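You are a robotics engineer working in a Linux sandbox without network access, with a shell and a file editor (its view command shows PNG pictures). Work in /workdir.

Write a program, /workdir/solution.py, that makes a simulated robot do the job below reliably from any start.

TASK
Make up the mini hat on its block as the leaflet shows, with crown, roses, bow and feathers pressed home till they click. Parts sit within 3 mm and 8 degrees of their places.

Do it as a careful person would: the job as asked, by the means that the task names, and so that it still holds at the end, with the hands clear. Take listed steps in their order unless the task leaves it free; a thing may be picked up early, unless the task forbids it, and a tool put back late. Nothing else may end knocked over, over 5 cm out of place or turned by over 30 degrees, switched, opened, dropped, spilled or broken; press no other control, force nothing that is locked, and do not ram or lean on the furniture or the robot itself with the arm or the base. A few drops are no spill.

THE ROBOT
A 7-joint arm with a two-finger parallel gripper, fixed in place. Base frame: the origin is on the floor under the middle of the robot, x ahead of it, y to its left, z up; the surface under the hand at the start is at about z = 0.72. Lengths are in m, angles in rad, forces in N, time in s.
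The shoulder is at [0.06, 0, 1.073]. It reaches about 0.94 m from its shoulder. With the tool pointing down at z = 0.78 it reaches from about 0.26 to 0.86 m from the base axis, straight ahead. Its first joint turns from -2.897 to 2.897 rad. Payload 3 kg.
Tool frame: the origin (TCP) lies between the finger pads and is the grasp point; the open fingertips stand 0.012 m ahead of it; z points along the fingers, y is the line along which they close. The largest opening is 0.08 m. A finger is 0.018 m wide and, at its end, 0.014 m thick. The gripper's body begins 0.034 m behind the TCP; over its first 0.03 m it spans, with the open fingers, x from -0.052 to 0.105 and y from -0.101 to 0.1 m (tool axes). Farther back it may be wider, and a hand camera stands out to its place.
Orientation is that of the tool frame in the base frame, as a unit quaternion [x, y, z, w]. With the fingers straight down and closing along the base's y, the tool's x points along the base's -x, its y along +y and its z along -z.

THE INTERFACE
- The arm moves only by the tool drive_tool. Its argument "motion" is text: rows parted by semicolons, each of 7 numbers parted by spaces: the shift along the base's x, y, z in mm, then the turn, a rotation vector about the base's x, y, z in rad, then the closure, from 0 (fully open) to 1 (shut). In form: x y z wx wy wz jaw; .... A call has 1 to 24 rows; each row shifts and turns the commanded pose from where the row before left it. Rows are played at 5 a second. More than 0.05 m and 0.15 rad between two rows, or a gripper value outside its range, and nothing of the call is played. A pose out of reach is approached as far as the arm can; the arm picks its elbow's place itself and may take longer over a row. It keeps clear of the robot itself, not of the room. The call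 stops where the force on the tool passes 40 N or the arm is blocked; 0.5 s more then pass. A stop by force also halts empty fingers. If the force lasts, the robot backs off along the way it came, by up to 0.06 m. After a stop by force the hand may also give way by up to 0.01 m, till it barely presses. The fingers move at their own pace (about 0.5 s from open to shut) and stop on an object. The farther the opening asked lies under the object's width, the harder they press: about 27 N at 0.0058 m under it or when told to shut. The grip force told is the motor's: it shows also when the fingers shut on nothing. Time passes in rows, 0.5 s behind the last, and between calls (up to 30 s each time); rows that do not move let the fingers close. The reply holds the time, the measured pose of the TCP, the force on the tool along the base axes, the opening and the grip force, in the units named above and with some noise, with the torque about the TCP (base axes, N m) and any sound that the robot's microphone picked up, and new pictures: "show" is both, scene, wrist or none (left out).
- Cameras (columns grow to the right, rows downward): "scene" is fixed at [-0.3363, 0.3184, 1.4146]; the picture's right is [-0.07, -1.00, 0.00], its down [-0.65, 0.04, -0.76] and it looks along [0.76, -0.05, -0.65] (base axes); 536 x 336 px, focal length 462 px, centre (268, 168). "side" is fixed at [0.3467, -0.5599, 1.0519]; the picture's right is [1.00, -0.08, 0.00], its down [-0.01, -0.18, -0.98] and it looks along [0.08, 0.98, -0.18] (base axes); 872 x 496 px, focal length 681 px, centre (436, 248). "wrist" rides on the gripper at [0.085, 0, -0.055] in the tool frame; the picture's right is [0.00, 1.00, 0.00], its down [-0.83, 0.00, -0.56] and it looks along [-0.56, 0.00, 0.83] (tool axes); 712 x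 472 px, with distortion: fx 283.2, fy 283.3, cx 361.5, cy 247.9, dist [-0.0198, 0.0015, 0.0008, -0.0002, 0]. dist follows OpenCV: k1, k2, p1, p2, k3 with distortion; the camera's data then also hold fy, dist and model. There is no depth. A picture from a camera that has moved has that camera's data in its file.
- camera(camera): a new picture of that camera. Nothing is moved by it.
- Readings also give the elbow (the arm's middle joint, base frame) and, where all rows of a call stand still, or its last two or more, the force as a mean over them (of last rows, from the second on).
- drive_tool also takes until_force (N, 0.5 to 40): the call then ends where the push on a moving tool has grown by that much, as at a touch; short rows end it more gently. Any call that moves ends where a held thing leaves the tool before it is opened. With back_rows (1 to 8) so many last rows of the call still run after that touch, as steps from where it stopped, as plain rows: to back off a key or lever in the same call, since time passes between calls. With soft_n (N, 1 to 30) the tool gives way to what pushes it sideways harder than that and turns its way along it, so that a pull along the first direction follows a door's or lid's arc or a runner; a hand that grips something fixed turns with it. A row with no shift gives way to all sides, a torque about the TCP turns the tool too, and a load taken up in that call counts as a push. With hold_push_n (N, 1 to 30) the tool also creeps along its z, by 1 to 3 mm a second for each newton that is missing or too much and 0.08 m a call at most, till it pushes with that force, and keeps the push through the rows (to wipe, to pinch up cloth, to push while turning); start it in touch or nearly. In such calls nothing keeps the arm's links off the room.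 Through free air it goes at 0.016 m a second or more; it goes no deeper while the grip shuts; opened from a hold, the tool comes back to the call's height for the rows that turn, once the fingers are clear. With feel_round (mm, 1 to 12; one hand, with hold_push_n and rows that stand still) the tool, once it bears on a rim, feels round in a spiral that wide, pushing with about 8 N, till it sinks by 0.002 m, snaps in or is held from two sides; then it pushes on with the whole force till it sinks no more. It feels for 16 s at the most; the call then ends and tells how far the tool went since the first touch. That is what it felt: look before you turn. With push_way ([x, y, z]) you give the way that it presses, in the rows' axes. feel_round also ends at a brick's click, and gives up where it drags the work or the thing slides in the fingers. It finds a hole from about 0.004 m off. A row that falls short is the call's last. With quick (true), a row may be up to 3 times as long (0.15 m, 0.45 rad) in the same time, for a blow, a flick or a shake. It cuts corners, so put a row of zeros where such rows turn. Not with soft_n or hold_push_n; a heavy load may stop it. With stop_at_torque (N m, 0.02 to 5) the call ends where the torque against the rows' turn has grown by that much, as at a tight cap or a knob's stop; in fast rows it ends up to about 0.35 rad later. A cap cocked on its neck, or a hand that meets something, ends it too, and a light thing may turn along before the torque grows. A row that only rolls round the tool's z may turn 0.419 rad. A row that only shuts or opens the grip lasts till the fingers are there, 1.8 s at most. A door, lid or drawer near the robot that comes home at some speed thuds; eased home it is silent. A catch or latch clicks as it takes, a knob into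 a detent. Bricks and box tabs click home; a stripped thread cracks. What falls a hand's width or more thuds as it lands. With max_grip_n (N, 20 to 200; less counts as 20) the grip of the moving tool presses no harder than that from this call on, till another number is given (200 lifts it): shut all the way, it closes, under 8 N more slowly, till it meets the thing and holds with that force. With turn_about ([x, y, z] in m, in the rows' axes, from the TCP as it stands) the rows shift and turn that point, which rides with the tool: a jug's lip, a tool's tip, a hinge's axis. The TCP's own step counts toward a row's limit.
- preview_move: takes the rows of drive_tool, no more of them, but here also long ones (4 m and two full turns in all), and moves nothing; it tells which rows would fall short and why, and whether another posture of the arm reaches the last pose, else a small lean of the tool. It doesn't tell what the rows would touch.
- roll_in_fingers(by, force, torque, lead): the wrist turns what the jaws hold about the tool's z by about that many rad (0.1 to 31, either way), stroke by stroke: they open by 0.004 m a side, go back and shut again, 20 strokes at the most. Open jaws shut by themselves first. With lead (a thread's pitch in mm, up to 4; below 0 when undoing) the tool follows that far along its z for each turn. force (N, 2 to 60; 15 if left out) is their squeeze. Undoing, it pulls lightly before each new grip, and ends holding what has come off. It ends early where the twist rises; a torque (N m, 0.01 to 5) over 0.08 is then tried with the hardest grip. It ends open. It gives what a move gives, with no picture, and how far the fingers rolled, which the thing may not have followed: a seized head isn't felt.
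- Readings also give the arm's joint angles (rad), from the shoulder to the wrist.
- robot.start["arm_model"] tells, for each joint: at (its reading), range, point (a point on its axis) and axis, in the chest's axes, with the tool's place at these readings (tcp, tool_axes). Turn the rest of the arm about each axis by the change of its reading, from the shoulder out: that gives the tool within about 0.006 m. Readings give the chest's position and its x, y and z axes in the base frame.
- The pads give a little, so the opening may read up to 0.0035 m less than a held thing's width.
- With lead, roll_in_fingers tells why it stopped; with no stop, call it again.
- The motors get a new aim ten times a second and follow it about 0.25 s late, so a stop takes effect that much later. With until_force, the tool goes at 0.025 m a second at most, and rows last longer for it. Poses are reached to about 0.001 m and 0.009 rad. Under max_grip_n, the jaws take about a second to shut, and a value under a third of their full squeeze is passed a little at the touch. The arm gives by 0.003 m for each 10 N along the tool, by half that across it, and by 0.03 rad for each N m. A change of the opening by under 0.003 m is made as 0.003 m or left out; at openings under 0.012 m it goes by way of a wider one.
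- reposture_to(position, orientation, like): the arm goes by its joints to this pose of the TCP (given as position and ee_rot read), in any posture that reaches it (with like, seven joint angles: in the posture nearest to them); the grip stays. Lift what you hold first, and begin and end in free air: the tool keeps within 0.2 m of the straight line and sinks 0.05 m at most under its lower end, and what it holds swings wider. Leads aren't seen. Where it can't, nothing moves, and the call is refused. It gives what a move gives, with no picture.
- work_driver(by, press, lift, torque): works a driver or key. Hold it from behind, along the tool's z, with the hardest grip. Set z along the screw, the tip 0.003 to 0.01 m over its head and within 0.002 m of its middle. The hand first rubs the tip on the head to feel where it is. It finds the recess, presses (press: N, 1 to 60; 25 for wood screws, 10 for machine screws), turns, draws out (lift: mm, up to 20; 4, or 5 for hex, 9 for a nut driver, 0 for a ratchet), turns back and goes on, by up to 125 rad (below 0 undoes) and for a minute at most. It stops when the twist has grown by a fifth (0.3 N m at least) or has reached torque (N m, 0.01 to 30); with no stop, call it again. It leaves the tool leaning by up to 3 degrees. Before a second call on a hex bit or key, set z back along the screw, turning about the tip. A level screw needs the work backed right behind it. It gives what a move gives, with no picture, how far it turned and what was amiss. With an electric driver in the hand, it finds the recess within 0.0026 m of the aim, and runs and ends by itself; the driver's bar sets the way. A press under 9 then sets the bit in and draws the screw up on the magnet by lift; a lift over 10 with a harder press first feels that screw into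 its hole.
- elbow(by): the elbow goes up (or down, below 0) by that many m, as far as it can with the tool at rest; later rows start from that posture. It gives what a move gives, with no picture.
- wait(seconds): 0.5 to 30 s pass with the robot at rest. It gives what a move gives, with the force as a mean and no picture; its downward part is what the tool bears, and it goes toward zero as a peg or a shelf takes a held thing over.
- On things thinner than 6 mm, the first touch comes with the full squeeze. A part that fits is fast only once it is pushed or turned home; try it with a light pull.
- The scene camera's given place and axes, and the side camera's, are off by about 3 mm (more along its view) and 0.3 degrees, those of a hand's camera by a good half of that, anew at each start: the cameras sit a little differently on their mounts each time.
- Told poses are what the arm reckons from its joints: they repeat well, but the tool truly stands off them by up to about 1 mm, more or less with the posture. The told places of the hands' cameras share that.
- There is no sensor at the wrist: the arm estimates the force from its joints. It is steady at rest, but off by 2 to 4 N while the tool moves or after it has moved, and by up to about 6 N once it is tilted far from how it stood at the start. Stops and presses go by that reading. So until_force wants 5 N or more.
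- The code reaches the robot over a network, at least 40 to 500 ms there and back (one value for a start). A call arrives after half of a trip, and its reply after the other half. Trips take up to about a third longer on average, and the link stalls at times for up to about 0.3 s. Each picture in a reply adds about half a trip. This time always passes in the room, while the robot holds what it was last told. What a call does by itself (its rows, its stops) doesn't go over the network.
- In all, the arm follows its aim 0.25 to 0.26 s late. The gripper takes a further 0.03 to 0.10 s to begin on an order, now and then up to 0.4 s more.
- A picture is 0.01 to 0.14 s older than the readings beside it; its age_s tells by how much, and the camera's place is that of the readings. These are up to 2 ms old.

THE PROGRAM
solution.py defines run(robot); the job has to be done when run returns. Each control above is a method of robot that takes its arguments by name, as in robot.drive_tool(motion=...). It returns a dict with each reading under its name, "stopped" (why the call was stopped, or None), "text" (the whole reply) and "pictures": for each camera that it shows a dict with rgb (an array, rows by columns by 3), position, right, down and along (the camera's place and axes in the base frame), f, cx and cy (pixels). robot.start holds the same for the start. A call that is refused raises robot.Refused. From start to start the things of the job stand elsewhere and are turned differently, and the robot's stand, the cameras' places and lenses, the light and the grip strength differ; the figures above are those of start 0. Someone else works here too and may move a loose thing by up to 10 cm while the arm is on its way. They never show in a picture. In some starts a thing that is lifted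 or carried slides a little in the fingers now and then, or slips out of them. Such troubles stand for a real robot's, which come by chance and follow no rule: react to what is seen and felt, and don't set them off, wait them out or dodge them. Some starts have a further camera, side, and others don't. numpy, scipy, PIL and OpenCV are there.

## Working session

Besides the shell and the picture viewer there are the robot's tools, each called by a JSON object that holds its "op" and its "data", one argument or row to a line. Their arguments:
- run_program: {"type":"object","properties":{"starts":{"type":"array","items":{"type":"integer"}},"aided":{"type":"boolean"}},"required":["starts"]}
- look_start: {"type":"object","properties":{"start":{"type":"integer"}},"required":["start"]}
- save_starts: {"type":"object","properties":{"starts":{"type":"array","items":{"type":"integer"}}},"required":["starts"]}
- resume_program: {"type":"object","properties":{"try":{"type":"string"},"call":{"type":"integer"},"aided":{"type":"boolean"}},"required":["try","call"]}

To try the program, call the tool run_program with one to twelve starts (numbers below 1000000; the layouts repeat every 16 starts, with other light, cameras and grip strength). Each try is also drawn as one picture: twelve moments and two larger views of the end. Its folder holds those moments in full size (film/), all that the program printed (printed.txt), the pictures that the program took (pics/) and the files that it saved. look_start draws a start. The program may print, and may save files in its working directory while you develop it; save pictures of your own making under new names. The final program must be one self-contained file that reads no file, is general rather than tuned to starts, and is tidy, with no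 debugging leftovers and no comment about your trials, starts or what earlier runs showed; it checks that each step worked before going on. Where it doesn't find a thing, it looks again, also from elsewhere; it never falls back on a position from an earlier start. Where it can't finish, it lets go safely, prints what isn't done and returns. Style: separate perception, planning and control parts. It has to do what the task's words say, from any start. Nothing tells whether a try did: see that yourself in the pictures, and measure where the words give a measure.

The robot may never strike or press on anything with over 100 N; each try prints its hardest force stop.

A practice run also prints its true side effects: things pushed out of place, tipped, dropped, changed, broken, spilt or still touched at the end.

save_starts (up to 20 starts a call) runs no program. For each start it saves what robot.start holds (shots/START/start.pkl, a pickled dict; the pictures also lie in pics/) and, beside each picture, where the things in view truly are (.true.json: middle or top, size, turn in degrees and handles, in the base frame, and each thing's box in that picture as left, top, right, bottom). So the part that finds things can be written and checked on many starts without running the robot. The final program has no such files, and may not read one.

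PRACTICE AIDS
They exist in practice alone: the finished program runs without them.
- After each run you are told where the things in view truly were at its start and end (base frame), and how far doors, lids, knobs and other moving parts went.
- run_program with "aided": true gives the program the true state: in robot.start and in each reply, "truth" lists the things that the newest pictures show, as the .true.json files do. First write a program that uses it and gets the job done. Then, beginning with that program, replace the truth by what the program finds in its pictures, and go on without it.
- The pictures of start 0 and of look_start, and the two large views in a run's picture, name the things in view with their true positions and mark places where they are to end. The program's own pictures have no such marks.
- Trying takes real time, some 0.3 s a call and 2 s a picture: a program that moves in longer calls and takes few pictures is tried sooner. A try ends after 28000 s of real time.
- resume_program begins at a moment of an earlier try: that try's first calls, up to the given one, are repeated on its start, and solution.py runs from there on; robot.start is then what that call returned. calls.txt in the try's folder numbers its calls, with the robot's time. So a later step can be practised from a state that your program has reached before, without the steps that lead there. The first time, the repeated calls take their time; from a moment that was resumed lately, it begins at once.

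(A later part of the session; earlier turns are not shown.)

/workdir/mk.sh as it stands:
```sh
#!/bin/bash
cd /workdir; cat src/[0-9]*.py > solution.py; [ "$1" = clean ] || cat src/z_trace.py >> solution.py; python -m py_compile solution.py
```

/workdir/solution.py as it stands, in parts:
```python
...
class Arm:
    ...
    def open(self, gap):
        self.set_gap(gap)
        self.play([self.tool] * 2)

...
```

```bash
cd /workdir; for d in runs/072_*; do echo $d $(grep -c STOP $d/log.txt) stops; grep -E "STOP|^!!|confirm.* False|find_again" $d/log.txt | cut -c1-150 | head -8; grep -oE " q-?[0-9.]+,-?[0-9.]+" $d/log.txt | tr -d ' q' | awk -F, '{a=$1<0?-$1:$1; b=$2<0?-$2:$2; if(a>A)A=a; if(b>B)B=b} END{print "  max drift",A,"max q5",B}'; done; ./mk.sh clean; python -m pyflakes solution.py 2>&1 | head; awk 'length>120' solution.py; wc -l solution.py; python - <<'EOF'
import re,ast
s=open('/workdir/solution.py').read(); t=ast.parse(s)
names=[n.name for n in ast.walk(t) if isinstance(n,(ast.FunctionDef,ast.ClassDef))]+[x.id for n in t.body if isinstance(n,ast.Assign) for y in n.targets for x in ast.walk(y) if isinstance(x,ast.Name)]
print([n for n in set(names) if len(re.findall(r'\b'+n+r'\b',s))<2])
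print([a.asname or a.name for n in t.body if isinstance(n,(ast.Import,ast.ImportFrom)) for a in n.names if len(re.findall(r'\b'+(a.asname or a.name)+r'\b',s))<2])
EOF
```

```text
runs/072_start121 0 stops
!! The hat is made up.
  max drift 1.08 max q5 1.1
runs/072_start281 0 stops
!! The hat is made up.
  max drift 0.99 max q5 0.9
runs/072_start282 0 stops
  confirm crown False [356.1 455.3 720.0 y0.0 t0.0] m0.08(s0.16 c0.22 n117)  (0.1s)
  find_again crown True [317.5 491.0 720.0 y0.0 t0.0]  (0.4s)
  confirm_seated yellow rose False [280.2 376.5 765.6 y79.2 t0.7] off [2.1 0.4 3.4] m0.66(s0.67 c0.97 n57)  (0.1s)
  confirm pin False [156.2 547.1 727.1 y145.9 t81.5] m0.28(s0.31 c0.85 n86)  (0.1s)
  find_again pin True [155.4 546.2 727.7 y119.2 t81.5]  (1.3s)
!! The hat is made up.
  max drift 0.81 max q5 0.7
runs/072_start283 0 stops
!! The hat is made up.
  max drift 0.80 max q5 1.4
runs/072_start284 1 stops
  find_again brim True [556.8 719.7 720.0 y-7.6 t0.0]  (0.7s)
  find_again band True [636.1 472.6 720.0 y0.0 t0.0]  (0.4s)
   #88 153s [527.0 674.7 829.1 y-3 l12] F [0.2, -0.7, -2.6] g0.0 q-0.23,0.2   STOP stopped in row 2: the held thing left the tool; the commanded pose 
!! brim: it slipped out of the fingers
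  find_again brim True [555.6 717.6 720.0 y-7.4 t0.0]  (1.2s)
!! The hat is made up.
  max drift 0.74 max q5 0.7
runs/072_start285 1 stops
  find_again pin True [792.5 275.9 727.7 y112.1 t81.5]  (1.9s)
  confirm_seated yellow rose False [575.4 310.3 765.9 y35.6 t0.6] off [ 1.8 -0.7  3.6] m0.72(s0.75 c0.93 n58)  (0.1s)
   #330 500s [345.0 461.7 886.0 y23 l3] F [-0.2, 0.6, -0.6] g0.0 q0.02,0.0   STOP stopped in row 17: the held thing left the tool; the commanded pose 
!! pin: it slipped out of the fingers
  find_again pin True [412.6 364.5 727.7 y-0.6 t81.5]  (1.3s)
!! The hat is made up.
  max drift 0.53 max q5 1.0
python3.13: No module named pyflakes
1958 solution.py
['run']
[]
```

View /workdir/runs/072_start284/film.png

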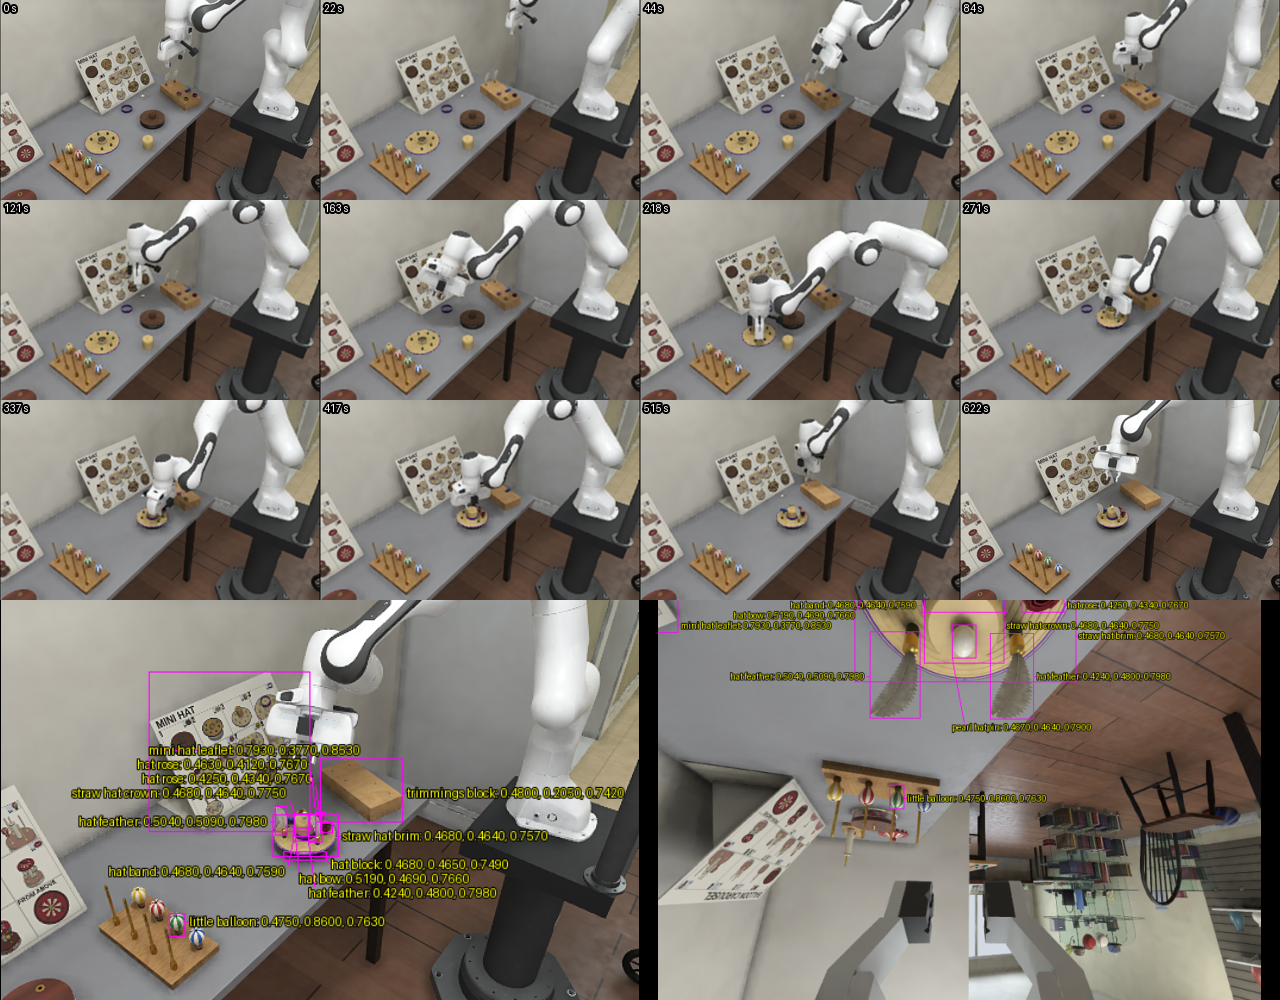

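{"op": "run_program", "data": {
  "starts": [286,287,288,289,290,291]
}}

```text
start 286: the program ran to its end; ended at 528 s after 338 calls; force stops 0; side effects: none; picture: runs/073_start286/film.png
truly, at the start (base frame, m): hat block middle [0.582, 0.368, 0.749], turned -116.0 degrees; straw hat brim middle [0.355, 0.467, 0.729], turned -43.0 degrees; hat band middle [0.522, 0.527, 0.726], turned 48.0 degrees; pearl hatpin middle [0.816, 0.162, 0.725], turned 176.0 degrees; straw hat crown middle [0.732, 0.395, 0.743], turned 149.0 degrees; hat feather middle [0.745, 0.253, 0.799], turned -48.0 degrees; hat rose middle [0.647, 0.093, 0.769], turned -48.0 degrees; hat rose middle [0.652, 0.178, 0.769], turned -48.0 degrees; hat rose middle [0.607, 0.138, 0.769], turned -48.0 degrees; hat bow middle [0.692, 0.133, 0.768], turned -48.0 degrees; hat feather middle [0.786, 0.209, 0.799], turned -48.0 degrees
truly, at the end (base frame, m): hat block middle [0.582, 0.368, 0.749], turned -116.0 degrees; straw hat brim middle [0.582, 0.367, 0.757], turned 6.0 degrees; hat band middle [0.582, 0.367, 0.759], turned -19.0 degrees; pearl hatpin middle [0.583, 0.367, 0.79], turned -146.0 degrees; straw hat crown middle [0.582, 0.367, 0.775], turned 154.0 degrees; hat feather middle [0.544, 0.393, 0.798], turned 5.0 degrees; hat rose middle [0.533, 0.349, 0.767], turned 5.0 degrees; hat rose middle [0.565, 0.318, 0.767], turned 4.0 degrees; hat rose middle [0.609, 0.322, 0.767], turned 5.0 degrees; hat bow middle [0.633, 0.358, 0.766], turned -175.0 degrees; hat feather middle [0.629, 0.401, 0.798], turned 5.0 degrees; trimmings block middle [0.694, 0.176, 0.742], turned -48.0 degrees; mini hat leaflet middle [0.756, 0.572, 0.853], turned -45.0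 degrees
brim: it slipped out of the fingers
The hat is made up.

start 287: the program ran to its end; ended at 515 s after 292 calls; force stops 0; side effects: none; picture: runs/073_start287/film.png
truly, at the start (base frame, m): hat block middle [0.39, 0.35, 0.749], turned 140.0 degrees; straw hat brim middle [0.201, 0.482, 0.729], turned -122.0 degrees; hat band middle [0.22, 0.705, 0.726], turned -167.0 degrees; pearl hatpin middle [0.545, 0.435, 0.725], turned -122.0 degrees; straw hat crown middle [0.337, 0.591, 0.743], turned -47.0 degrees; hat feather middle [0.575, 0.305, 0.799], turned -59.0 degrees; hat rose middle [0.448, 0.167, 0.769], turned -59.0 degrees; hat rose middle [0.469, 0.249, 0.769], turned -59.0 degrees; hat rose middle [0.417, 0.218, 0.769], turned -59.0 degrees; hat bow middle [0.5, 0.198, 0.768], turned -59.0 degrees; hat feather middle [0.606, 0.253, 0.799], turned -59.0 degrees; little balloon middle [0.003, 0.654, 0.763], turned -45.0 degrees; little balloon middle [0.046, 0.697, 0.763], turned -45.0 degrees; little balloon middle [0.088, 0.739, 0.763], turned -45.0 degrees; little balloon middle [0.131, 0.781, 0.763], turned -45.0 degrees; brass pole middle [-0.04, 0.698, 0.788], turned -45.0 degrees
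truly, at the end (base frame, m): hat block middle [0.39, 0.35, 0.749], turned 140.0 degrees; straw hat brim middle [0.389, 0.35, 0.757], turned 63.0 degrees; hat band middle [0.389, 0.35, 0.759], turned 137.0 degrees; pearl hatpin middle [0.389, 0.35, 0.79], turned -105.0 degrees; straw hat crown middle [0.389, 0.35, 0.775], turned -89.0 degrees; hat feather middle [0.347, 0.332, 0.798], turned 64.0 degrees; hat rose middle [0.379, 0.299, 0.767], turned 64.0 degrees; hat rose middle [0.422, 0.309, 0.767], turned 63.0 degrees; hat rose middle [0.441, 0.349, 0.767], turned 63.0 degrees; hat bow middle [0.424, 0.389, 0.766], turned -118.0 degrees; hat feather middle [0.385, 0.408, 0.798], turned 62.0 degrees; trimmings block middle [0.51, 0.239, 0.742], turned -59.0 degrees; mini hat leaflet middle [0.6, 0.589, 0.853], turned -43.0 degrees
The hat is made up.

start 288: the program ran to its end; ended at 467 s after 286 calls; force stops 0; side effects: none; picture: runs/073_start288/film.png
truly, at the start (base frame, m): hat block middle [0.374, 0.213, 0.749], turned -43.0 degrees; straw hat brim middle [0.195, 0.391, 0.729], turned -80.0 degrees; hat band middle [0.275, 0.565, 0.726], turned 63.0 degrees; pearl hatpin middle [0.4, 0.526, 0.725], turned -23.0 degrees; straw hat crown middle [0.53, 0.323, 0.743], turned -170.0 degrees; hat feather middle [0.645, 0.273, 0.799], turned -43.0 degrees; hat rose middle [0.562, 0.104, 0.769], turned -43.0 degrees; hat rose middle [0.559, 0.189, 0.769], turned -43.0 degrees; hat rose middle [0.518, 0.145, 0.769], turned -43.0 degrees; hat bow middle [0.603, 0.149, 0.768], turned -43.0 degrees; hat feather middle [0.689, 0.232, 0.799], turned -43.0 degrees; mini hat leaflet middle [0.579, 0.537, 0.853], turned -45.0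 degrees; trimmings block middle [0.601, 0.191, 0.742], turned -43.0 degrees
truly, at the end (base frame, m): hat block middle [0.374, 0.213, 0.749], turned -43.0 degrees; straw hat brim middle [0.375, 0.214, 0.757], turned 49.0 degrees; hat band middle [0.375, 0.214, 0.759], turned 36.0 degrees; pearl hatpin middle [0.374, 0.214, 0.79], turned -117.0 degrees; straw hat crown middle [0.375, 0.214, 0.775], turned 134.0 degrees; hat feather middle [0.329, 0.207, 0.798], turned 50.0 degrees; hat rose middle [0.352, 0.167, 0.767], turned 48.0 degrees; hat rose middle [0.395, 0.166, 0.767], turned 48.0 degrees; hat rose middle [0.425, 0.199, 0.767], turned 48.0 degrees; hat bow middle [0.418, 0.242, 0.766], turned -132.0 degrees; hat feather middle [0.385, 0.271, 0.798], turned 49.0 degrees; trimmings block middle [0.601, 0.191, 0.742], turned -43.0 degrees; mini hat leaflet middle [0.579, 0.537, 0.853], turned -45.0 degrees
The hat is made up.

start 289: the program ran to its end; ended at 576 s after 344 calls; force stops 0; side effects: none; picture: runs/073_start289/film.png
truly, at the start (base frame, m): hat block middle [0.425, 0.431, 0.749], turned -3.0 degrees; straw hat brim middle [0.207, 0.518, 0.729], turned 65.0 degrees; hat band middle [0.282, 0.736, 0.726], turned -78.0 degrees; pearl hatpin middle [0.376, 0.264, 0.725], turned 114.0 degrees; straw hat crown middle [0.309, 0.311, 0.743], turned 33.0 degrees; hat feather middle [0.617, 0.365, 0.799], turned -46.0 degrees; hat rose middle [0.523, 0.202, 0.769], turned -46.0 degrees; hat rose middle [0.525, 0.287, 0.769], turned -46.0 degrees; hat rose middle [0.482, 0.246, 0.769], turned -46.0 degrees; hat bow middle [0.566, 0.244, 0.768], turned -46.0 degrees; hat feather middle [0.658, 0.322, 0.799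], turned -46.0 degrees; little balloon middle [0.004, 0.654, 0.763], turned -45.0 degrees; little balloon middle [0.046, 0.697, 0.763], turned -45.0 degrees; little balloon middle [0.088, 0.739, 0.763], turned -45.0 degrees; brass pole middle [-0.04, 0.698, 0.788], turned -45.0 degrees; brass pole middle [0.002, 0.74, 0.788], turned -45.0 degrees
truly, at the end (base frame, m): hat block middle [0.425, 0.431, 0.749], turned -3.0 degrees; straw hat brim middle [0.424, 0.431, 0.757], turned 51.0 degrees; hat band middle [0.424, 0.431, 0.759], turned -162.0 degrees; pearl hatpin middle [0.425, 0.431, 0.79], turned -131.0 degrees; straw hat crown middle [0.424, 0.431, 0.775], turned 132.0 degrees; hat feather middle [0.379, 0.423, 0.798], turned 51.0 degrees; hat rose middle [0.403, 0.384, 0.767], turned 50.0 degrees; hat rose middle [0.447, 0.384, 0.767], turned 51.0 degrees; hat rose middle [0.475, 0.418, 0.767], turned 51.0 degrees; hat bow middle [0.467, 0.461, 0.766], turned -130.0 degrees; hat feather middle [0.433, 0.488, 0.798], turned 51.0 degrees; mini hat leaflet middle [0.559, 0.621, 0.853], turned -46.0 degrees; trimmings block middle [0.567, 0.286, 0.742], turned -46.0 degrees
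crown: it slipped out of the fingers
The hat is made up.

start 290: the program ran to its end; ended at 585 s after 337 calls; force stops 0; side effects: none; picture: runs/073_start290/film.png
truly, at the start (base frame, m): hat block middle [0.316, 0.468, 0.749], turned -165.0 degrees; straw hat brim middle [0.046, 0.618, 0.729], turned -139.0 degrees; hat band middle [0.122, 0.494, 0.726], turned 72.0 degrees; pearl hatpin middle [0.229, 0.315, 0.725], turned 39.0 degrees; straw hat crown middle [0.185, 0.388, 0.743], turned 73.0 degrees; hat feather middle [0.498, 0.42, 0.799], turned -50.0 degrees; hat rose middle [0.395, 0.263, 0.769], turned -50.0 degrees; hat rose middle [0.402, 0.348, 0.769], turned -50.0 degrees; hat rose middle [0.356, 0.309, 0.769], turned -50.0 degrees; hat bow middle [0.441, 0.302, 0.768], turned -50.0 degrees; hat feather middle [0.537, 0.374, 0.799], turned -50.0 degrees; trimmings block middle [0.444, 0.344, 0.742], turned -50.0 degrees
truly, at the end (base frame, m): hat block middle [0.316, 0.468, 0.749], turned -165.0 degrees; straw hat brim middle [0.317, 0.469, 0.757], turned 62.0 degrees; hat band middle [0.316, 0.469, 0.759], turned 13.0 degrees; pearl hatpin middle [0.317, 0.468, 0.79], turned -116.0 degrees; straw hat crown middle [0.317, 0.469, 0.775], turned 105.0 degrees; hat feather middle [0.274, 0.452, 0.798], turned 62.0 degrees; hat rose middle [0.305, 0.418, 0.767], turned 62.0 degrees; hat rose middle [0.348, 0.427, 0.767], turned 62.0 degrees; hat rose middle [0.369, 0.466, 0.767], turned 62.0 degrees; hat bow middle [0.352, 0.507, 0.766], turned -119.0 degrees; hat feather middle [0.314, 0.527, 0.798], turned 62.0 degrees; trimmings block middle [0.444, 0.345, 0.742], turned -50.0 degrees; mini hat leaflet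 middle [0.478, 0.653, 0.853], turned -45.0 degrees
The hat is made up.

start 291: the program ran to its end; ended at 711 s after 381 calls; force stops 0; side effects: none; picture: runs/073_start291/film.png
truly, at the start (base frame, m): hat block middle [0.446, 0.291, 0.749], turned 160.0 degrees; straw hat brim middle [0.158, 0.485, 0.729], turned 160.0 degrees; hat band middle [0.28, 0.34, 0.726], turned -177.0 degrees; pearl hatpin middle [0.54, 0.381, 0.725], turned 144.0 degrees; straw hat crown middle [0.344, 0.442, 0.743], turned -11.0 degrees; hat feather middle [0.607, 0.245, 0.799], turned -42.0 degrees; hat rose middle [0.527, 0.076, 0.769], turned -42.0 degrees; hat rose middle [0.522, 0.16, 0.769], turned -42.0 degrees; hat rose middle [0.482, 0.115, 0.769], turned -42.0 degrees; hat bow middle [0.567, 0.12, 0.768], turned -42.0 degrees; hat feather middle [0.652, 0.205, 0.799], turned -42.0 degrees; trimmings block middle [0.564, 0.163, 0.742], turned -42.0 degrees
truly, at the end (base frame, m): hat block middle [0.446, 0.291, 0.749], turned 160.0 degrees; straw hat brim middle [0.445, 0.291, 0.757], turned 39.0 degrees; hat band middle [0.444, 0.291, 0.759], turned 103.0 degrees; pearl hatpin middle [0.445, 0.291, 0.79], turned -129.0 degrees; straw hat crown middle [0.445, 0.291, 0.775], turned 43.0 degrees; hat feather middle [0.399, 0.292, 0.798], turned 38.0 degrees; hat rose middle [0.414, 0.249, 0.767], turned 39.0 degrees; hat rose middle [0.457, 0.241, 0.767], turned 39.0 degrees; hat rose middle [0.492, 0.268, 0.767], turned 39.0 degrees; hat bow middle [0.492, 0.312, 0.766], turned -140.0 degrees; hat feather middle [0.465, 0.346, 0.798], turned 39.0 degrees; trimmings block middle [0.564, 0.163, 0.742], turned -42.0 degrees; mini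 hat leaflet middle [0.596, 0.532, 0.853], turned -45.0 degrees
bow: its tip did not find the hole
The hat is made up.
```

```bash
cd /workdir; wc -l solution.py; ls -d */ | tail -30; md5sum solution.py
```

```text
1958 solution.py
__pycache__/
pics/
runs/
shots/
src/
start0/
tmp/
dca1658b3ee4184ec0fcdc125257657b  solution.py
```

{"op": "run_program", "data": {
  "starts": [292,293,294,295,296,297]
}}

```text
start 292: the program ran to its end; ended at 1259 s after 695 calls; force stops 0; side effects: ht pin on the floor; picture: runs/074_start292/film.png
truly, at the start (base frame, m): hat block middle [0.362, 0.442, 0.749], turned 82.0 degrees; straw hat brim middle [0.155, 0.55, 0.729], turned -90.0 degrees; hat band middle [0.257, 0.692, 0.726], turned -168.0 degrees; pearl hatpin middle [0.551, 0.194, 0.725], turned -65.0 degrees; straw hat crown middle [0.287, 0.317, 0.743], turned -145.0 degrees; hat feather middle [0.542, 0.384, 0.799], turned -41.0 degrees; hat rose middle [0.464, 0.213, 0.769], turned -41.0 degrees; hat rose middle [0.458, 0.298, 0.769], turned -41.0 degrees; hat rose middle [0.419, 0.253, 0.769], turned -41.0 degrees; hat bow middle [0.503, 0.259, 0.768], turned -41.0 degrees; hat feather middle [0.587, 0.345, 0.799], turned -41.0 degrees; trimmings block middle [0.5, 0.301, 0.742], turned -41.0 degrees; mini hat leaflet middle [0.571, 0.596, 0.853], turned -45.0 degrees
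truly, at the end (base frame, m): hat block middle [0.362, 0.442, 0.749], turned 82.0 degrees; straw hat brim middle [0.362, 0.442, 0.757], turned 26.0 degrees; hat band middle [0.362, 0.443, 0.759], turned 83.0 degrees; pearl hatpin middle [-0.919, 0.409, 0.005], turned 4.0 degrees; straw hat crown middle [0.362, 0.442, 0.775], turned -134.0 degrees; hat feather middle [0.394, 0.491, 0.798], turned 25.0 degrees; hat rose middle [0.323, 0.408, 0.767], turned 26.0 degrees; hat rose middle [0.363, 0.39, 0.767], turned 25.0 degrees; hat rose middle [0.403, 0.41, 0.767], turned 26.0 degrees; hat bow middle [0.413, 0.452, 0.766], turned -154.0 degrees; hat feather middle [0.317, 0.454, 0.798], turned 26.0 degrees
pin: it slipped out of the fingers
Stopped: the pin is nowhere to be seen. Not done: pin

start 293: the program ran to its end; ended at 479 s after 306 calls; force stops 0; side effects: none; picture: runs/074_start293/film.png
truly, at the start (base frame, m): hat block middle [0.194, 0.453, 0.749], turned 126.0 degrees; straw hat brim middle [-0.032, 0.419, 0.729], turned 19.0 degrees; hat band middle [0.022, 0.6, 0.726], turned 105.0 degrees; pearl hatpin middle [0.308, 0.378, 0.725], turned -28.0 degrees; straw hat crown middle [0.249, 0.596, 0.743], turned 56.0 degrees; hat feather middle [0.361, 0.625, 0.799], turned 22.0 degrees; hat rose middle [0.476, 0.477, 0.769], turned 22.0 degrees; hat rose middle [0.398, 0.511, 0.769], turned 22.0 degrees; hat rose middle [0.42, 0.455, 0.769], turned 22.0 degrees; hat bow middle [0.454, 0.533, 0.768], turned 22.0 degrees; hat feather middle [0.416, 0.647, 0.799], turned 22.0 degrees; mini hat leaflet middle [0.18, 0.789, 0.853], turned 0.0 degrees; trimmings block middle [0.415, 0.55, 0.742], turned 22.0 degrees
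truly, at the end (base frame, m): hat block middle [0.194, 0.453, 0.749], turned 126.0 degrees; straw hat brim middle [0.193, 0.453, 0.757], turned 75.0 degrees; hat band middle [0.193, 0.452, 0.759], turned 60.0 degrees; pearl hatpin middle [0.193, 0.453, 0.79], turned -89.0 degrees; straw hat crown middle [0.193, 0.453, 0.775], turned -35.0 degrees; hat feather middle [0.178, 0.509, 0.798], turned 74.0 degrees; hat rose middle [0.193, 0.401, 0.767], turned 75.0 degrees; hat rose middle [0.233, 0.419, 0.767], turned 75.0 degrees; hat rose middle [0.245, 0.462, 0.767], turned 74.0 degrees; hat bow middle [0.22, 0.498, 0.766], turned 74.0 degrees; hat feather middle [0.155, 0.427, 0.798], turned 74.0 degrees; trimmings block middle [0.415, 0.549, 0.742], turned 22.0 degrees; mini hat leaflet middle [0.18, 0.789, 0.853], turned 0.0 degrees
The hat is made up.

start 294: the program ran to its end; ended at 455 s after 312 calls; force stops 0; side effects: none; picture: runs/074_start294/film.png
truly, at the start (base frame, m): hat block middle [0.457, -0.017, 0.749], turned 89.0 degrees; straw hat brim middle [0.483, 0.339, 0.729], turned 60.0 degrees; hat band middle [0.658, 0.221, 0.726], turned -73.0 degrees; pearl hatpin middle [0.673, 0.005, 0.725], turned 5.0 degrees; straw hat crown middle [0.629, 0.115, 0.743], turned -92.0 degrees; hat feather middle [0.672, -0.139, 0.799], turned -78.0 degrees; hat rose middle [0.507, -0.228, 0.769], turned -78.0 degrees; hat rose middle [0.554, -0.157, 0.769], turned -78.0 degrees; hat rose middle [0.495, -0.169, 0.769], turned -78.0 degrees; hat bow middle [0.566, -0.215, 0.768], turned -78.0 degrees; hat feather middle [0.685, -0.198, 0.799], turned -78.0 degrees; little balloon middle [0.465, 0.51, 0.763], turned -90.0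 degrees; little balloon middle [0.525, 0.51, 0.763], turned -90.0 degrees; little balloon middle [0.585, 0.51, 0.763], turned -90.0 degrees
truly, at the end (base frame, m): hat block middle [0.457, -0.017, 0.749], turned 89.0 degrees; straw hat brim middle [0.457, -0.018, 0.757], turned 4.0 degrees; hat band middle [0.457, -0.018, 0.759], turned -98.0 degrees; pearl hatpin middle [0.457, -0.018, 0.79], turned -147.0 degrees; straw hat crown middle [0.457, -0.018, 0.775], turned -133.0 degrees; hat feather middle [0.419, 0.01, 0.798], turned 4.0 degrees; hat rose middle [0.408, -0.035, 0.767], turned 4.0 degrees; hat rose middle [0.438, -0.066, 0.767], turned 4.0 degrees; hat rose middle [0.482, -0.063, 0.767], turned 4.0 degrees; hat bow middle [0.508, -0.027, 0.766], turned -177.0 degrees; hat feather middle [0.504, 0.016, 0.798], turned 3.0 degrees; trimmings block middle [0.589, -0.18, 0.742], turned -78.0 degrees; mini hat leaflet middle [0.843, 0.04, 0.853], turned -91.0 degrees
The hat is made up.

start 295: the program ran to its end; ended at 529 s after 369 calls; force stops 0; side effects: none; picture: runs/074_start295/film.png
truly, at the start (base frame, m): hat block middle [0.377, 0.398, 0.749], turned 132.0 degrees; straw hat brim middle [0.218, 0.556, 0.729], turned 54.0 degrees; hat band middle [0.387, 0.744, 0.726], turned -93.0 degrees; pearl hatpin middle [0.407, 0.293, 0.725], turned 115.0 degrees; straw hat crown middle [0.489, 0.537, 0.743], turned -49.0 degrees; hat feather middle [0.604, 0.332, 0.799], turned -24.0 degrees; hat rose middle [0.58, 0.146, 0.769], turned -24.0 degrees; hat rose middle [0.55, 0.225, 0.769], turned -24.0 degrees; hat rose middle [0.525, 0.17, 0.769], turned -24.0 degrees; hat bow middle [0.605, 0.201, 0.768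], turned -24.0 degrees; hat feather middle [0.659, 0.308, 0.799], turned -24.0 degrees
truly, at the end (base frame, m): hat block middle [0.377, 0.398, 0.749], turned 132.0 degrees; straw hat brim middle [0.377, 0.397, 0.757], turned 52.0 degrees; hat band middle [0.376, 0.397, 0.759], turned -71.0 degrees; pearl hatpin middle [0.376, 0.397, 0.79], turned -110.0 degrees; straw hat crown middle [0.377, 0.397, 0.775], turned -12.0 degrees; hat feather middle [0.331, 0.388, 0.798], turned 52.0 degrees; hat rose middle [0.356, 0.349, 0.767], turned 51.0 degrees; hat rose middle [0.4, 0.351, 0.767], turned 52.0 degrees; hat rose middle [0.427, 0.385, 0.767], turned 52.0 degrees; hat bow middle [0.418, 0.428, 0.766], turned 52.0 degrees; hat feather middle [0.384, 0.455, 0.798], turned 53.0 degrees; trimmings block middle [0.589, 0.239, 0.742], turned -24.0 degrees; mini hat leaflet middle [0.647, 0.603, 0.853], turned -43.0 degrees
band: it cannot reach its seat as it is held
band: it cannot reach its seat as it is held
The hat is made up.

start 296: the program ran to its end; ended at 542 s after 315 calls; force stops 0; side effects: none; picture: runs/074_start296/film.png
truly, at the start (base frame, m): hat block middle [0.429, 0.314, 0.749], turned -166.0 degrees; straw hat brim middle [0.212, 0.423, 0.729], turned 31.0 degrees; hat band middle [0.293, 0.715, 0.726], turned 165.0 degrees; pearl hatpin middle [0.474, 0.094, 0.725], turned -122.0 degrees; straw hat crown middle [0.342, 0.529, 0.743], turned -64.0 degrees; hat feather middle [0.66, 0.312, 0.799], turned -53.0 degrees; hat rose middle [0.549, 0.161, 0.769], turned -53.0 degrees; hat rose middle [0.561, 0.245, 0.769], turned -53.0 degrees; hat rose middle [0.513, 0.209, 0.769], turned -53.0 degrees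; hat bow middle [0.597, 0.197, 0.768], turned -53.0 degrees; hat feather middle [0.697, 0.264, 0.799], turned -53.0 degrees
truly, at the end (base frame, m): hat block middle [0.429, 0.314, 0.749], turned -166.0 degrees; straw hat brim middle [0.428, 0.314, 0.757], turned 41.0 degrees; hat band middle [0.428, 0.314, 0.759], turned 86.0 degrees; pearl hatpin middle [0.427, 0.314, 0.79], turned -126.0 degrees; straw hat crown middle [0.428, 0.314, 0.775], turned -98.0 degrees; hat feather middle [0.446, 0.369, 0.798], turned 40.0 degrees; hat rose middle [0.399, 0.271, 0.767], turned 41.0 degrees; hat rose middle [0.442, 0.264, 0.767], turned 41.0 degrees; hat rose middle [0.475, 0.293, 0.767], turned 42.0 degrees; hat bow middle [0.474, 0.337, 0.766], turned -139.0 degrees; hat feather middle [0.381, 0.313, 0.798], turned 41.0 degrees; trimmings block middle [0.603, 0.239, 0.742], turned -53.0 degrees; mini hat leaflet middle [0.615, 0.575, 0.853], turned -45.0 degrees
The hat is made up.

start 297: the program ran to its end; ended at 653 s after 407 calls; force stops 0; side effects: none; picture: runs/074_start297/film.png
truly, at the start (base frame, m): hat block middle [0.089, 0.654, 0.749], turned -180.0 degrees; straw hat brim middle [-0.104, 0.616, 0.729], turned -28.0 degrees; hat band middle [0.102, 0.529, 0.726], turned 131.0 degrees; pearl hatpin middle [0.337, 0.795, 0.725], turned 66.0 degrees; straw hat crown middle [0.206, 0.559, 0.743], turned 66.0 degrees; hat feather middle [0.297, 0.697, 0.799], turned 13.0 degrees; hat rose middle [0.389, 0.534, 0.769], turned 13.0 degrees; hat rose middle [0.317, 0.579, 0.769], turned 13.0 degrees; hat rose middle [0.331, 0.52, 0.769], turned 13.0 degrees; hat bow middle [0.376, 0.592, 0.768], turned 13.0 degrees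; hat feather middle [0.355, 0.711, 0.799], turned 13.0 degrees; trimmings block middle [0.34, 0.615, 0.742], turned 13.0 degrees
truly, at the end (base frame, m): hat block middle [0.089, 0.654, 0.749], turned -180.0 degrees; straw hat brim middle [0.089, 0.653, 0.757], turned 43.0 degrees; hat band middle [0.089, 0.653, 0.759], turned 83.0 degrees; pearl hatpin middle [0.089, 0.653, 0.79], turned -81.0 degrees; straw hat crown middle [0.089, 0.653, 0.775], turned 94.0 degrees; hat feather middle [0.105, 0.709, 0.798], turned 43.0 degrees; hat rose middle [0.062, 0.609, 0.767], turned 43.0 degrees; hat rose middle [0.105, 0.604, 0.767], turned 44.0 degrees; hat rose middle [0.137, 0.634, 0.767], turned 43.0 degrees; hat bow middle [0.135, 0.678, 0.766], turned -140.0 degrees; hat feather middle [0.043, 0.651, 0.798], turned 43.0 degrees; mini hat leaflet middle [0.144, 0.938, 0.853], turned 3.0 degrees; trimmings block middle [0.34, 0.615, 0.742], turned 13.0 degrees
bow: its tip did not find the hole
The hat is made up.
```

View /workdir/runs/074_start292/film.png

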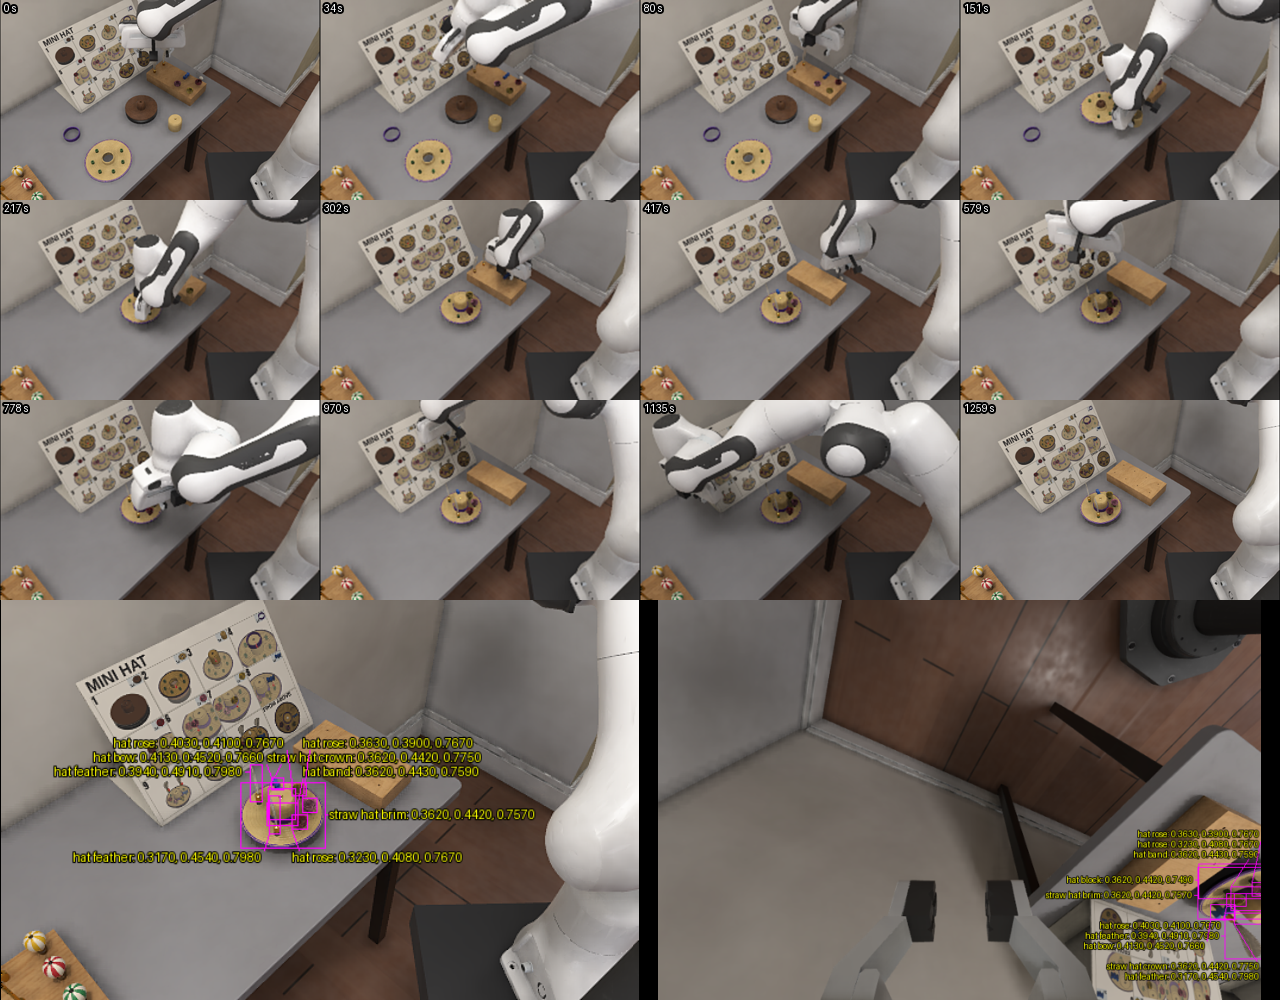

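```bash
cd /workdir; ls runs/074_start292; ls runs/074_start292/pics | wc -l; cat runs/074_start292/printed.txt; sed -n 255,330p runs/074_start292/calls.txt | cut -c1-220
```

```text
calls.txt
film
film.png
pics
printed.txt
solution.py
314
pin: it slipped out of the fingers
Stopped: the pin is nowhere to be seen. Not done: pin
255 384.3 s drive_tool
256 385.5 s drive_tool
257 387.9 s drive_tool
258 388.9 s drive_tool
259 389.8 s drive_tool
260 391.5 s drive_tool
261 393.9 s drive_tool
262 394.7 s drive_tool
263 395.9 s drive_tool
264 397.8 s drive_tool
265 398.8 s drive_tool
266 400.1 s drive_tool
267 401.3 s drive_tool
268 402.8 s drive_tool
269 403.6 s drive_tool
270 408.2 s preview_move
271 409.1 s drive_tool
272 414.6 s drive_tool
273 416.2 s drive_tool
274 417.1 s drive_tool
275 418.1 s drive_tool
276 420.7 s drive_tool
277 422.1 s drive_tool
278 423.4 s drive_tool
279 424.8 s drive_tool
280 425.6 s drive_tool
281 427.4 s drive_tool
282 432.9 s drive_tool
283 433.7 s drive_tool
284 435.3 s drive_tool
285 437.8 s drive_tool
286 439.0 s drive_tool
287 440.5 s drive_tool
288 441.3 s drive_tool
289 443.5 s drive_tool
290 444.9 s reposture_to
291 445.3 s preview_move
292 450.7 s drive_tool
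293 452.4 s drive_tool
294 453.2 s drive_tool
295 454.2 s drive_tool
296 457.1 s drive_tool
297 458.5 s drive_tool
298 459.7 s drive_tool
299 461.0 s drive_tool
300 461.8 s drive_tool
301 463.9 s drive_tool
302 465.1 s drive_tool
303 466.6 s drive_tool
304 466.7 s preview_move
305 469.2 s drive_tool
306 470.0 s drive_tool
307 470.9 s drive_tool
308 471.1 s preview_move
309 473.8 s drive_tool
310 474.6 s drive_tool
311 474.9 s preview_move
312 479.3 s drive_tool
313 480.2 s drive_tool
314 491.8 s preview_move
315 495.4 s drive_tool
316 497.0 s drive_tool
317 498.0 s drive_tool
318 498.8 s drive_tool
319 499.1 s preview_move
320 501.7 s drive_tool
321 502.6 s drive_tool
322 502.8 s preview_move
323 507.3 s drive_tool
324 508.1 s drive_tool
325 520.0 s drive_tool
326 521.7 s reposture_to
327 523.1 s reposture_to
328 524.6 s reposture_to
329 526.0 s reposture_to
330 527.4 s reposture_to
```

```bash
cd /workdir; ls runs/074_start292/pics | grep png | sed -n 70,110p | tr '\n' ' '; echo; cat runs/074_start292/pics/$(ls runs/074_start292/pics | grep json | sed -n 90p); echo; grep -n "^def \|^class \|    def " solution.py | sed -n 1,220p
```

```text
380_wrist.png 389_wrist.png 392_wrist.png 395_wrist.png 404_wrist.png 407_wrist.png 410_wrist.png 413_wrist.png 416_wrist.png 419_wrist.png 424_wrist.png 427_wrist.png 430_wrist.png 434_wrist.png 437_wrist.png 440_wrist.png 443_wrist.png 446_wrist.png 452_wrist.png 455_wrist.png 459_wrist.png 464_wrist.png 468_wrist.png 471_wrist.png 476_wrist.png 479_wrist.png 486_wrist.png 489_wrist.png 493_wrist.png 496_wrist.png 501_wrist.png 504_wrist.png 512_wrist.png 516_wrist.png 521_wrist.png 524_wrist.png 529_wrist.png 533_wrist.png 537_wrist.png 540_wrist.png 544_wrist.png 
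{"position": [0.3753, 0.3908, 0.9672], "right": [0.5811, 0.8138, -0.006], "down": [0.6773, -0.4795, 0.5581], "along": [0.4512, -0.3283, -0.8299], "f": 283.2, "cx": 361.5, "cy": 247.9, "fy": 283.3, "dist": [-0.0198, 0.0015, 0.0008, -0.0002, 0], "model": "radial", "age_s": 0.025}
25:class Trouble(Exception):
29:class Missed(Trouble):
33:class Cramped(Trouble):
37:class Hopeless(Exception):
45:def turn(vector):
49:def rotvec(matrix):
53:def pose(position=(0, 0, 0), axes=None):
61:def upright(position, yaw=0.0):
65:def inverse(frame):
69:def apply(frame, points):
73:def shifted(frame, shift):
77:def unit(vector):
81:def heading(angle):
85:def wrap(angle, low=-np.pi):
89:def swing(start, end):
95:def near(frame, other, distance, angle):
100:def yaw_of(frame):
105:def tilt_of(frame):
109:def bearing(point):
114:def tool_axes(yaw, lean=(0, 0, 0)):
119:def tool_angles(tool):
127:def glide(start, end, step, turn_step=0.135):
141:class Piece:
144:    def __init__(self, colour, corners):
152:    def entry(self, eye, ends, grow=0.0):
163:    def core(self, size=0.6):
167:    def skin(self, spacing):
177:class Handle:
187:    def __post_init__(self):
192:class Part:
203:    def __post_init__(self):
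212:def thinned(points, spacing):
217:def circle(x, y, z, radius, count):
222:def lathe(colour, profile, x=0.0, y=0.0):
227:def box(colour, xs, ys, zs):
231:def tube(colour, inner, outer, height, count=24):
237:def stem():
241:def make_rose(colour):
250:def make_bow():
260:def make_feather(name):
304:def seat_of(part):
315:def finger_boxes(gap):
344:class Lens:
350:class View:
351:    def __init__(self, picture, gap, lens):
362:    def camera(self):
365:    def project(self, points):
376:    def pixel_rates(self, points, directions):
383:    def free(self):
395:    def uncovered(self, things, floor=TABLE_Z):
403:    def blank(self, mask, corners):
406:    def likeness(self, colour, pixels):
429:def sample(image, pixels):
434:def edge_profiles(view, pixels, normals, reach):
446:def nearest_edges(steps, strength, reach):
457:def calibrate(picture, gap):
488:def best_guess(steps, evidence, rates, doubt):
501:def robust_step(rates, offsets, strength, doubt, gone):
517:class Fit:
523:    def merit(self):
527:def spread(x=0.0, y=0.0, z=0.0, about_x=0.0, about_y=0.0, about_z=0.0):
532:def trace(points, pixels):
545:def outline(part, frame, view, others=()):
572:def in_sight(points, view, things, share):
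583:def colouring(part, frame, views, others):
598:def colour_profiles(view, pixels, normals, colours, steps):
609:def fit(part, start, views, doubt, others=(), axes=np.eye(3), pivot=None):
660:def resting(part, rest, yaw, place, floor=TABLE_Z):
668:def between(points, target, eye):
675:def likeness_at(views, colour, points, others=(), floor=TABLE_Z, unseen=0.0):
685:def response(likeness, part, frame):
702:def yaws_of(part, axes, step=15 * DEG):
708:def likely_poses(part, rest, views, others, centre, radius, floor, vacant, propped=0.0):
727:def best_views(part, frame, views, others, count=3):
729:    def worth(view):
734:def likely_turns(part, frame, views, others):
746:def best_of(part, starts, views, others, shift):
748:    def level_fit(start, seen_in, shift, about):
767:def matched_points(left, right):
790:def raised_points(views):
802:def flattened(points):
819:def clutter_of(points, known):
835:def held_pose(part, in_hand, handle, view):
837:    def guess(sunk, doubt, axes, handicap):
856:class World:
859:    def __init__(self):
867:    def copy(self):
872:    def others(self, part):
875:    def skins(self, without=None):
878:    def note(self, part, frame):
888:    def holes(self):
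891:    def free_holes(self, part):
895:    def hole_at(self, frame):
898:    def in_rack(self, part):
901:    def seat(self, part):
905:    def map_table(self, views, centre):
914:    def add_small_parts(self, views, centre):
924:    def add(self, parts, views, centre):
933:    def find_hat(self, views, centre):
951:    def find_again(self, part, views, centre):
953:        def judged(found):
976:    def search(self, part, views, centre, radius):
982:    def search_fallen(self, part, views, centre):
996:    def search_top(self, part, rest, under, views, centre, radius):
998:        def vacant(point):
1010:    def search_leaning(self, feather, lean, views, centre):
1021:    def search_rack(self, part, views):
1027:    def sighted(self, part, start, views, shift, rise):
1041:    def confirm(self, part, views):
1050:    def confirm_seated(self, part, views):
1073:def station(angle, radius, lean):
1079:def survey_stations(middle, start):
1087:def search_places(middle):
1094:def blind_spots(world, views):
1106:def spaced(places, distance, count):
1115:def next_probe(tool, misses):
1126:def seat_goals(part, world):
1140:def strain(tools):
1157:def hand_boxes(gap):
1161:def bounds(points):
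1165:def box_distances(boxes, points):
1171:def heights_over_table(boxes, tools):
1177:def tightness(clearances):
1184:class Space:
1187:    def __init__(self, world, part=None, banned=(), leeway=0.0):
1196:    def clearances(self, tool, boxes):
1204:    def cost(self, tool, gap):
1218:    def route(self, start, end, boxes):
1220:        def clearance(corners):
1237:    def viewpoints(self, target):
1252:    def openness(self, places):
1260:    def free_spots(self, radius):
1267:    def drags(self, thing, spots, shifts):
1269:        def room(shift):
1286:    def feather_drags(self, feather):
1293:    def rack_drags(self, part):
1303:def fingertip_poses(point):
1314:class Transfer:
1322:def open_gap(handle):
1327:def release_gap(handle):
1331:def grips_of(handle):
1348:def open_cost(tools, gap):
1353:def best_goal(space, handle, grip, goals):
1365:def best_transfer(part, start, goals, space, seating):
1388:def taking_cost(part, world):
1395:def with_moved(world, thing, shift):
1402:def with_hat_made(world):
1414:def pin_gets_shut_in(world):
1420:def hole_goals(part, world):
1426:def staging_goals(part, world, banned):
1447:class Arm:
1450:    def __init__(self, robot):
1458:    def tool(self):
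1462:    def gap(self):
1466:    def holds(self):
1469:    def motion(self, tools):
1474:    def play(self, tools, **options):
1483:    def reaches(self, corners):
1490:    def elbow_drift(self):
1494:    def tangled(self):
1498:    def reposture(self, tool, like):
1503:    def straighten(self):
1513:    def move(self, goal, step=0.04):
1523:    def lower(self, goal, force, step=2 * MM):
1531:    def draw_up(self, height):
1540:    def work_in(self, force):
1544:    def drag(self, shift, force):
1551:    def set_gap(self, gap):
1555:    def open(self, gap):
1559:    def close(self, width):
1567:    def view(self):
1579:class Job:
1580:    def __init__(self, robot):
1592:    def work(self):
1600:    def attempt(self, step, part):
1611:    def stand_down(self):
1623:    def space(self, part=None):
1626:    def travel(self, goal, gap=None):
1640:    def cross(self, goal):
1649:    def rise(self, height):
1652:    def withdraw(self):
1657:    def straighten(self):
1664:    def survey(self):
1692:    def look_round(self, target, count, part=None):
1702:    def look_for(self, part, places, count):
1704:        def found_at(place):
1715:    def find(self, part):
1727:    def plan(self, part, goals, seating):
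1741:    def take(self, part, transfer):
1775:    def check_hold(self, view):
1781:    def release(self):
1792:    def set_down(self, goal):
1803:    def free_hand(self):
1813:    def slide(self, thing, ways, force):
1825:    def make_room(self, part):
1834:    def stage(self, part):
1854:    def mount(self, part):
1868:    def check_seat(self, part):
1878:    def put_on(self, part):
1889:    def line_up(self, part):
1910:    def insert(self, part, home):
1912:        def short_by(height):
1934:    def find_hole(self, mouth, feel=False):
1951:def run(robot):
```

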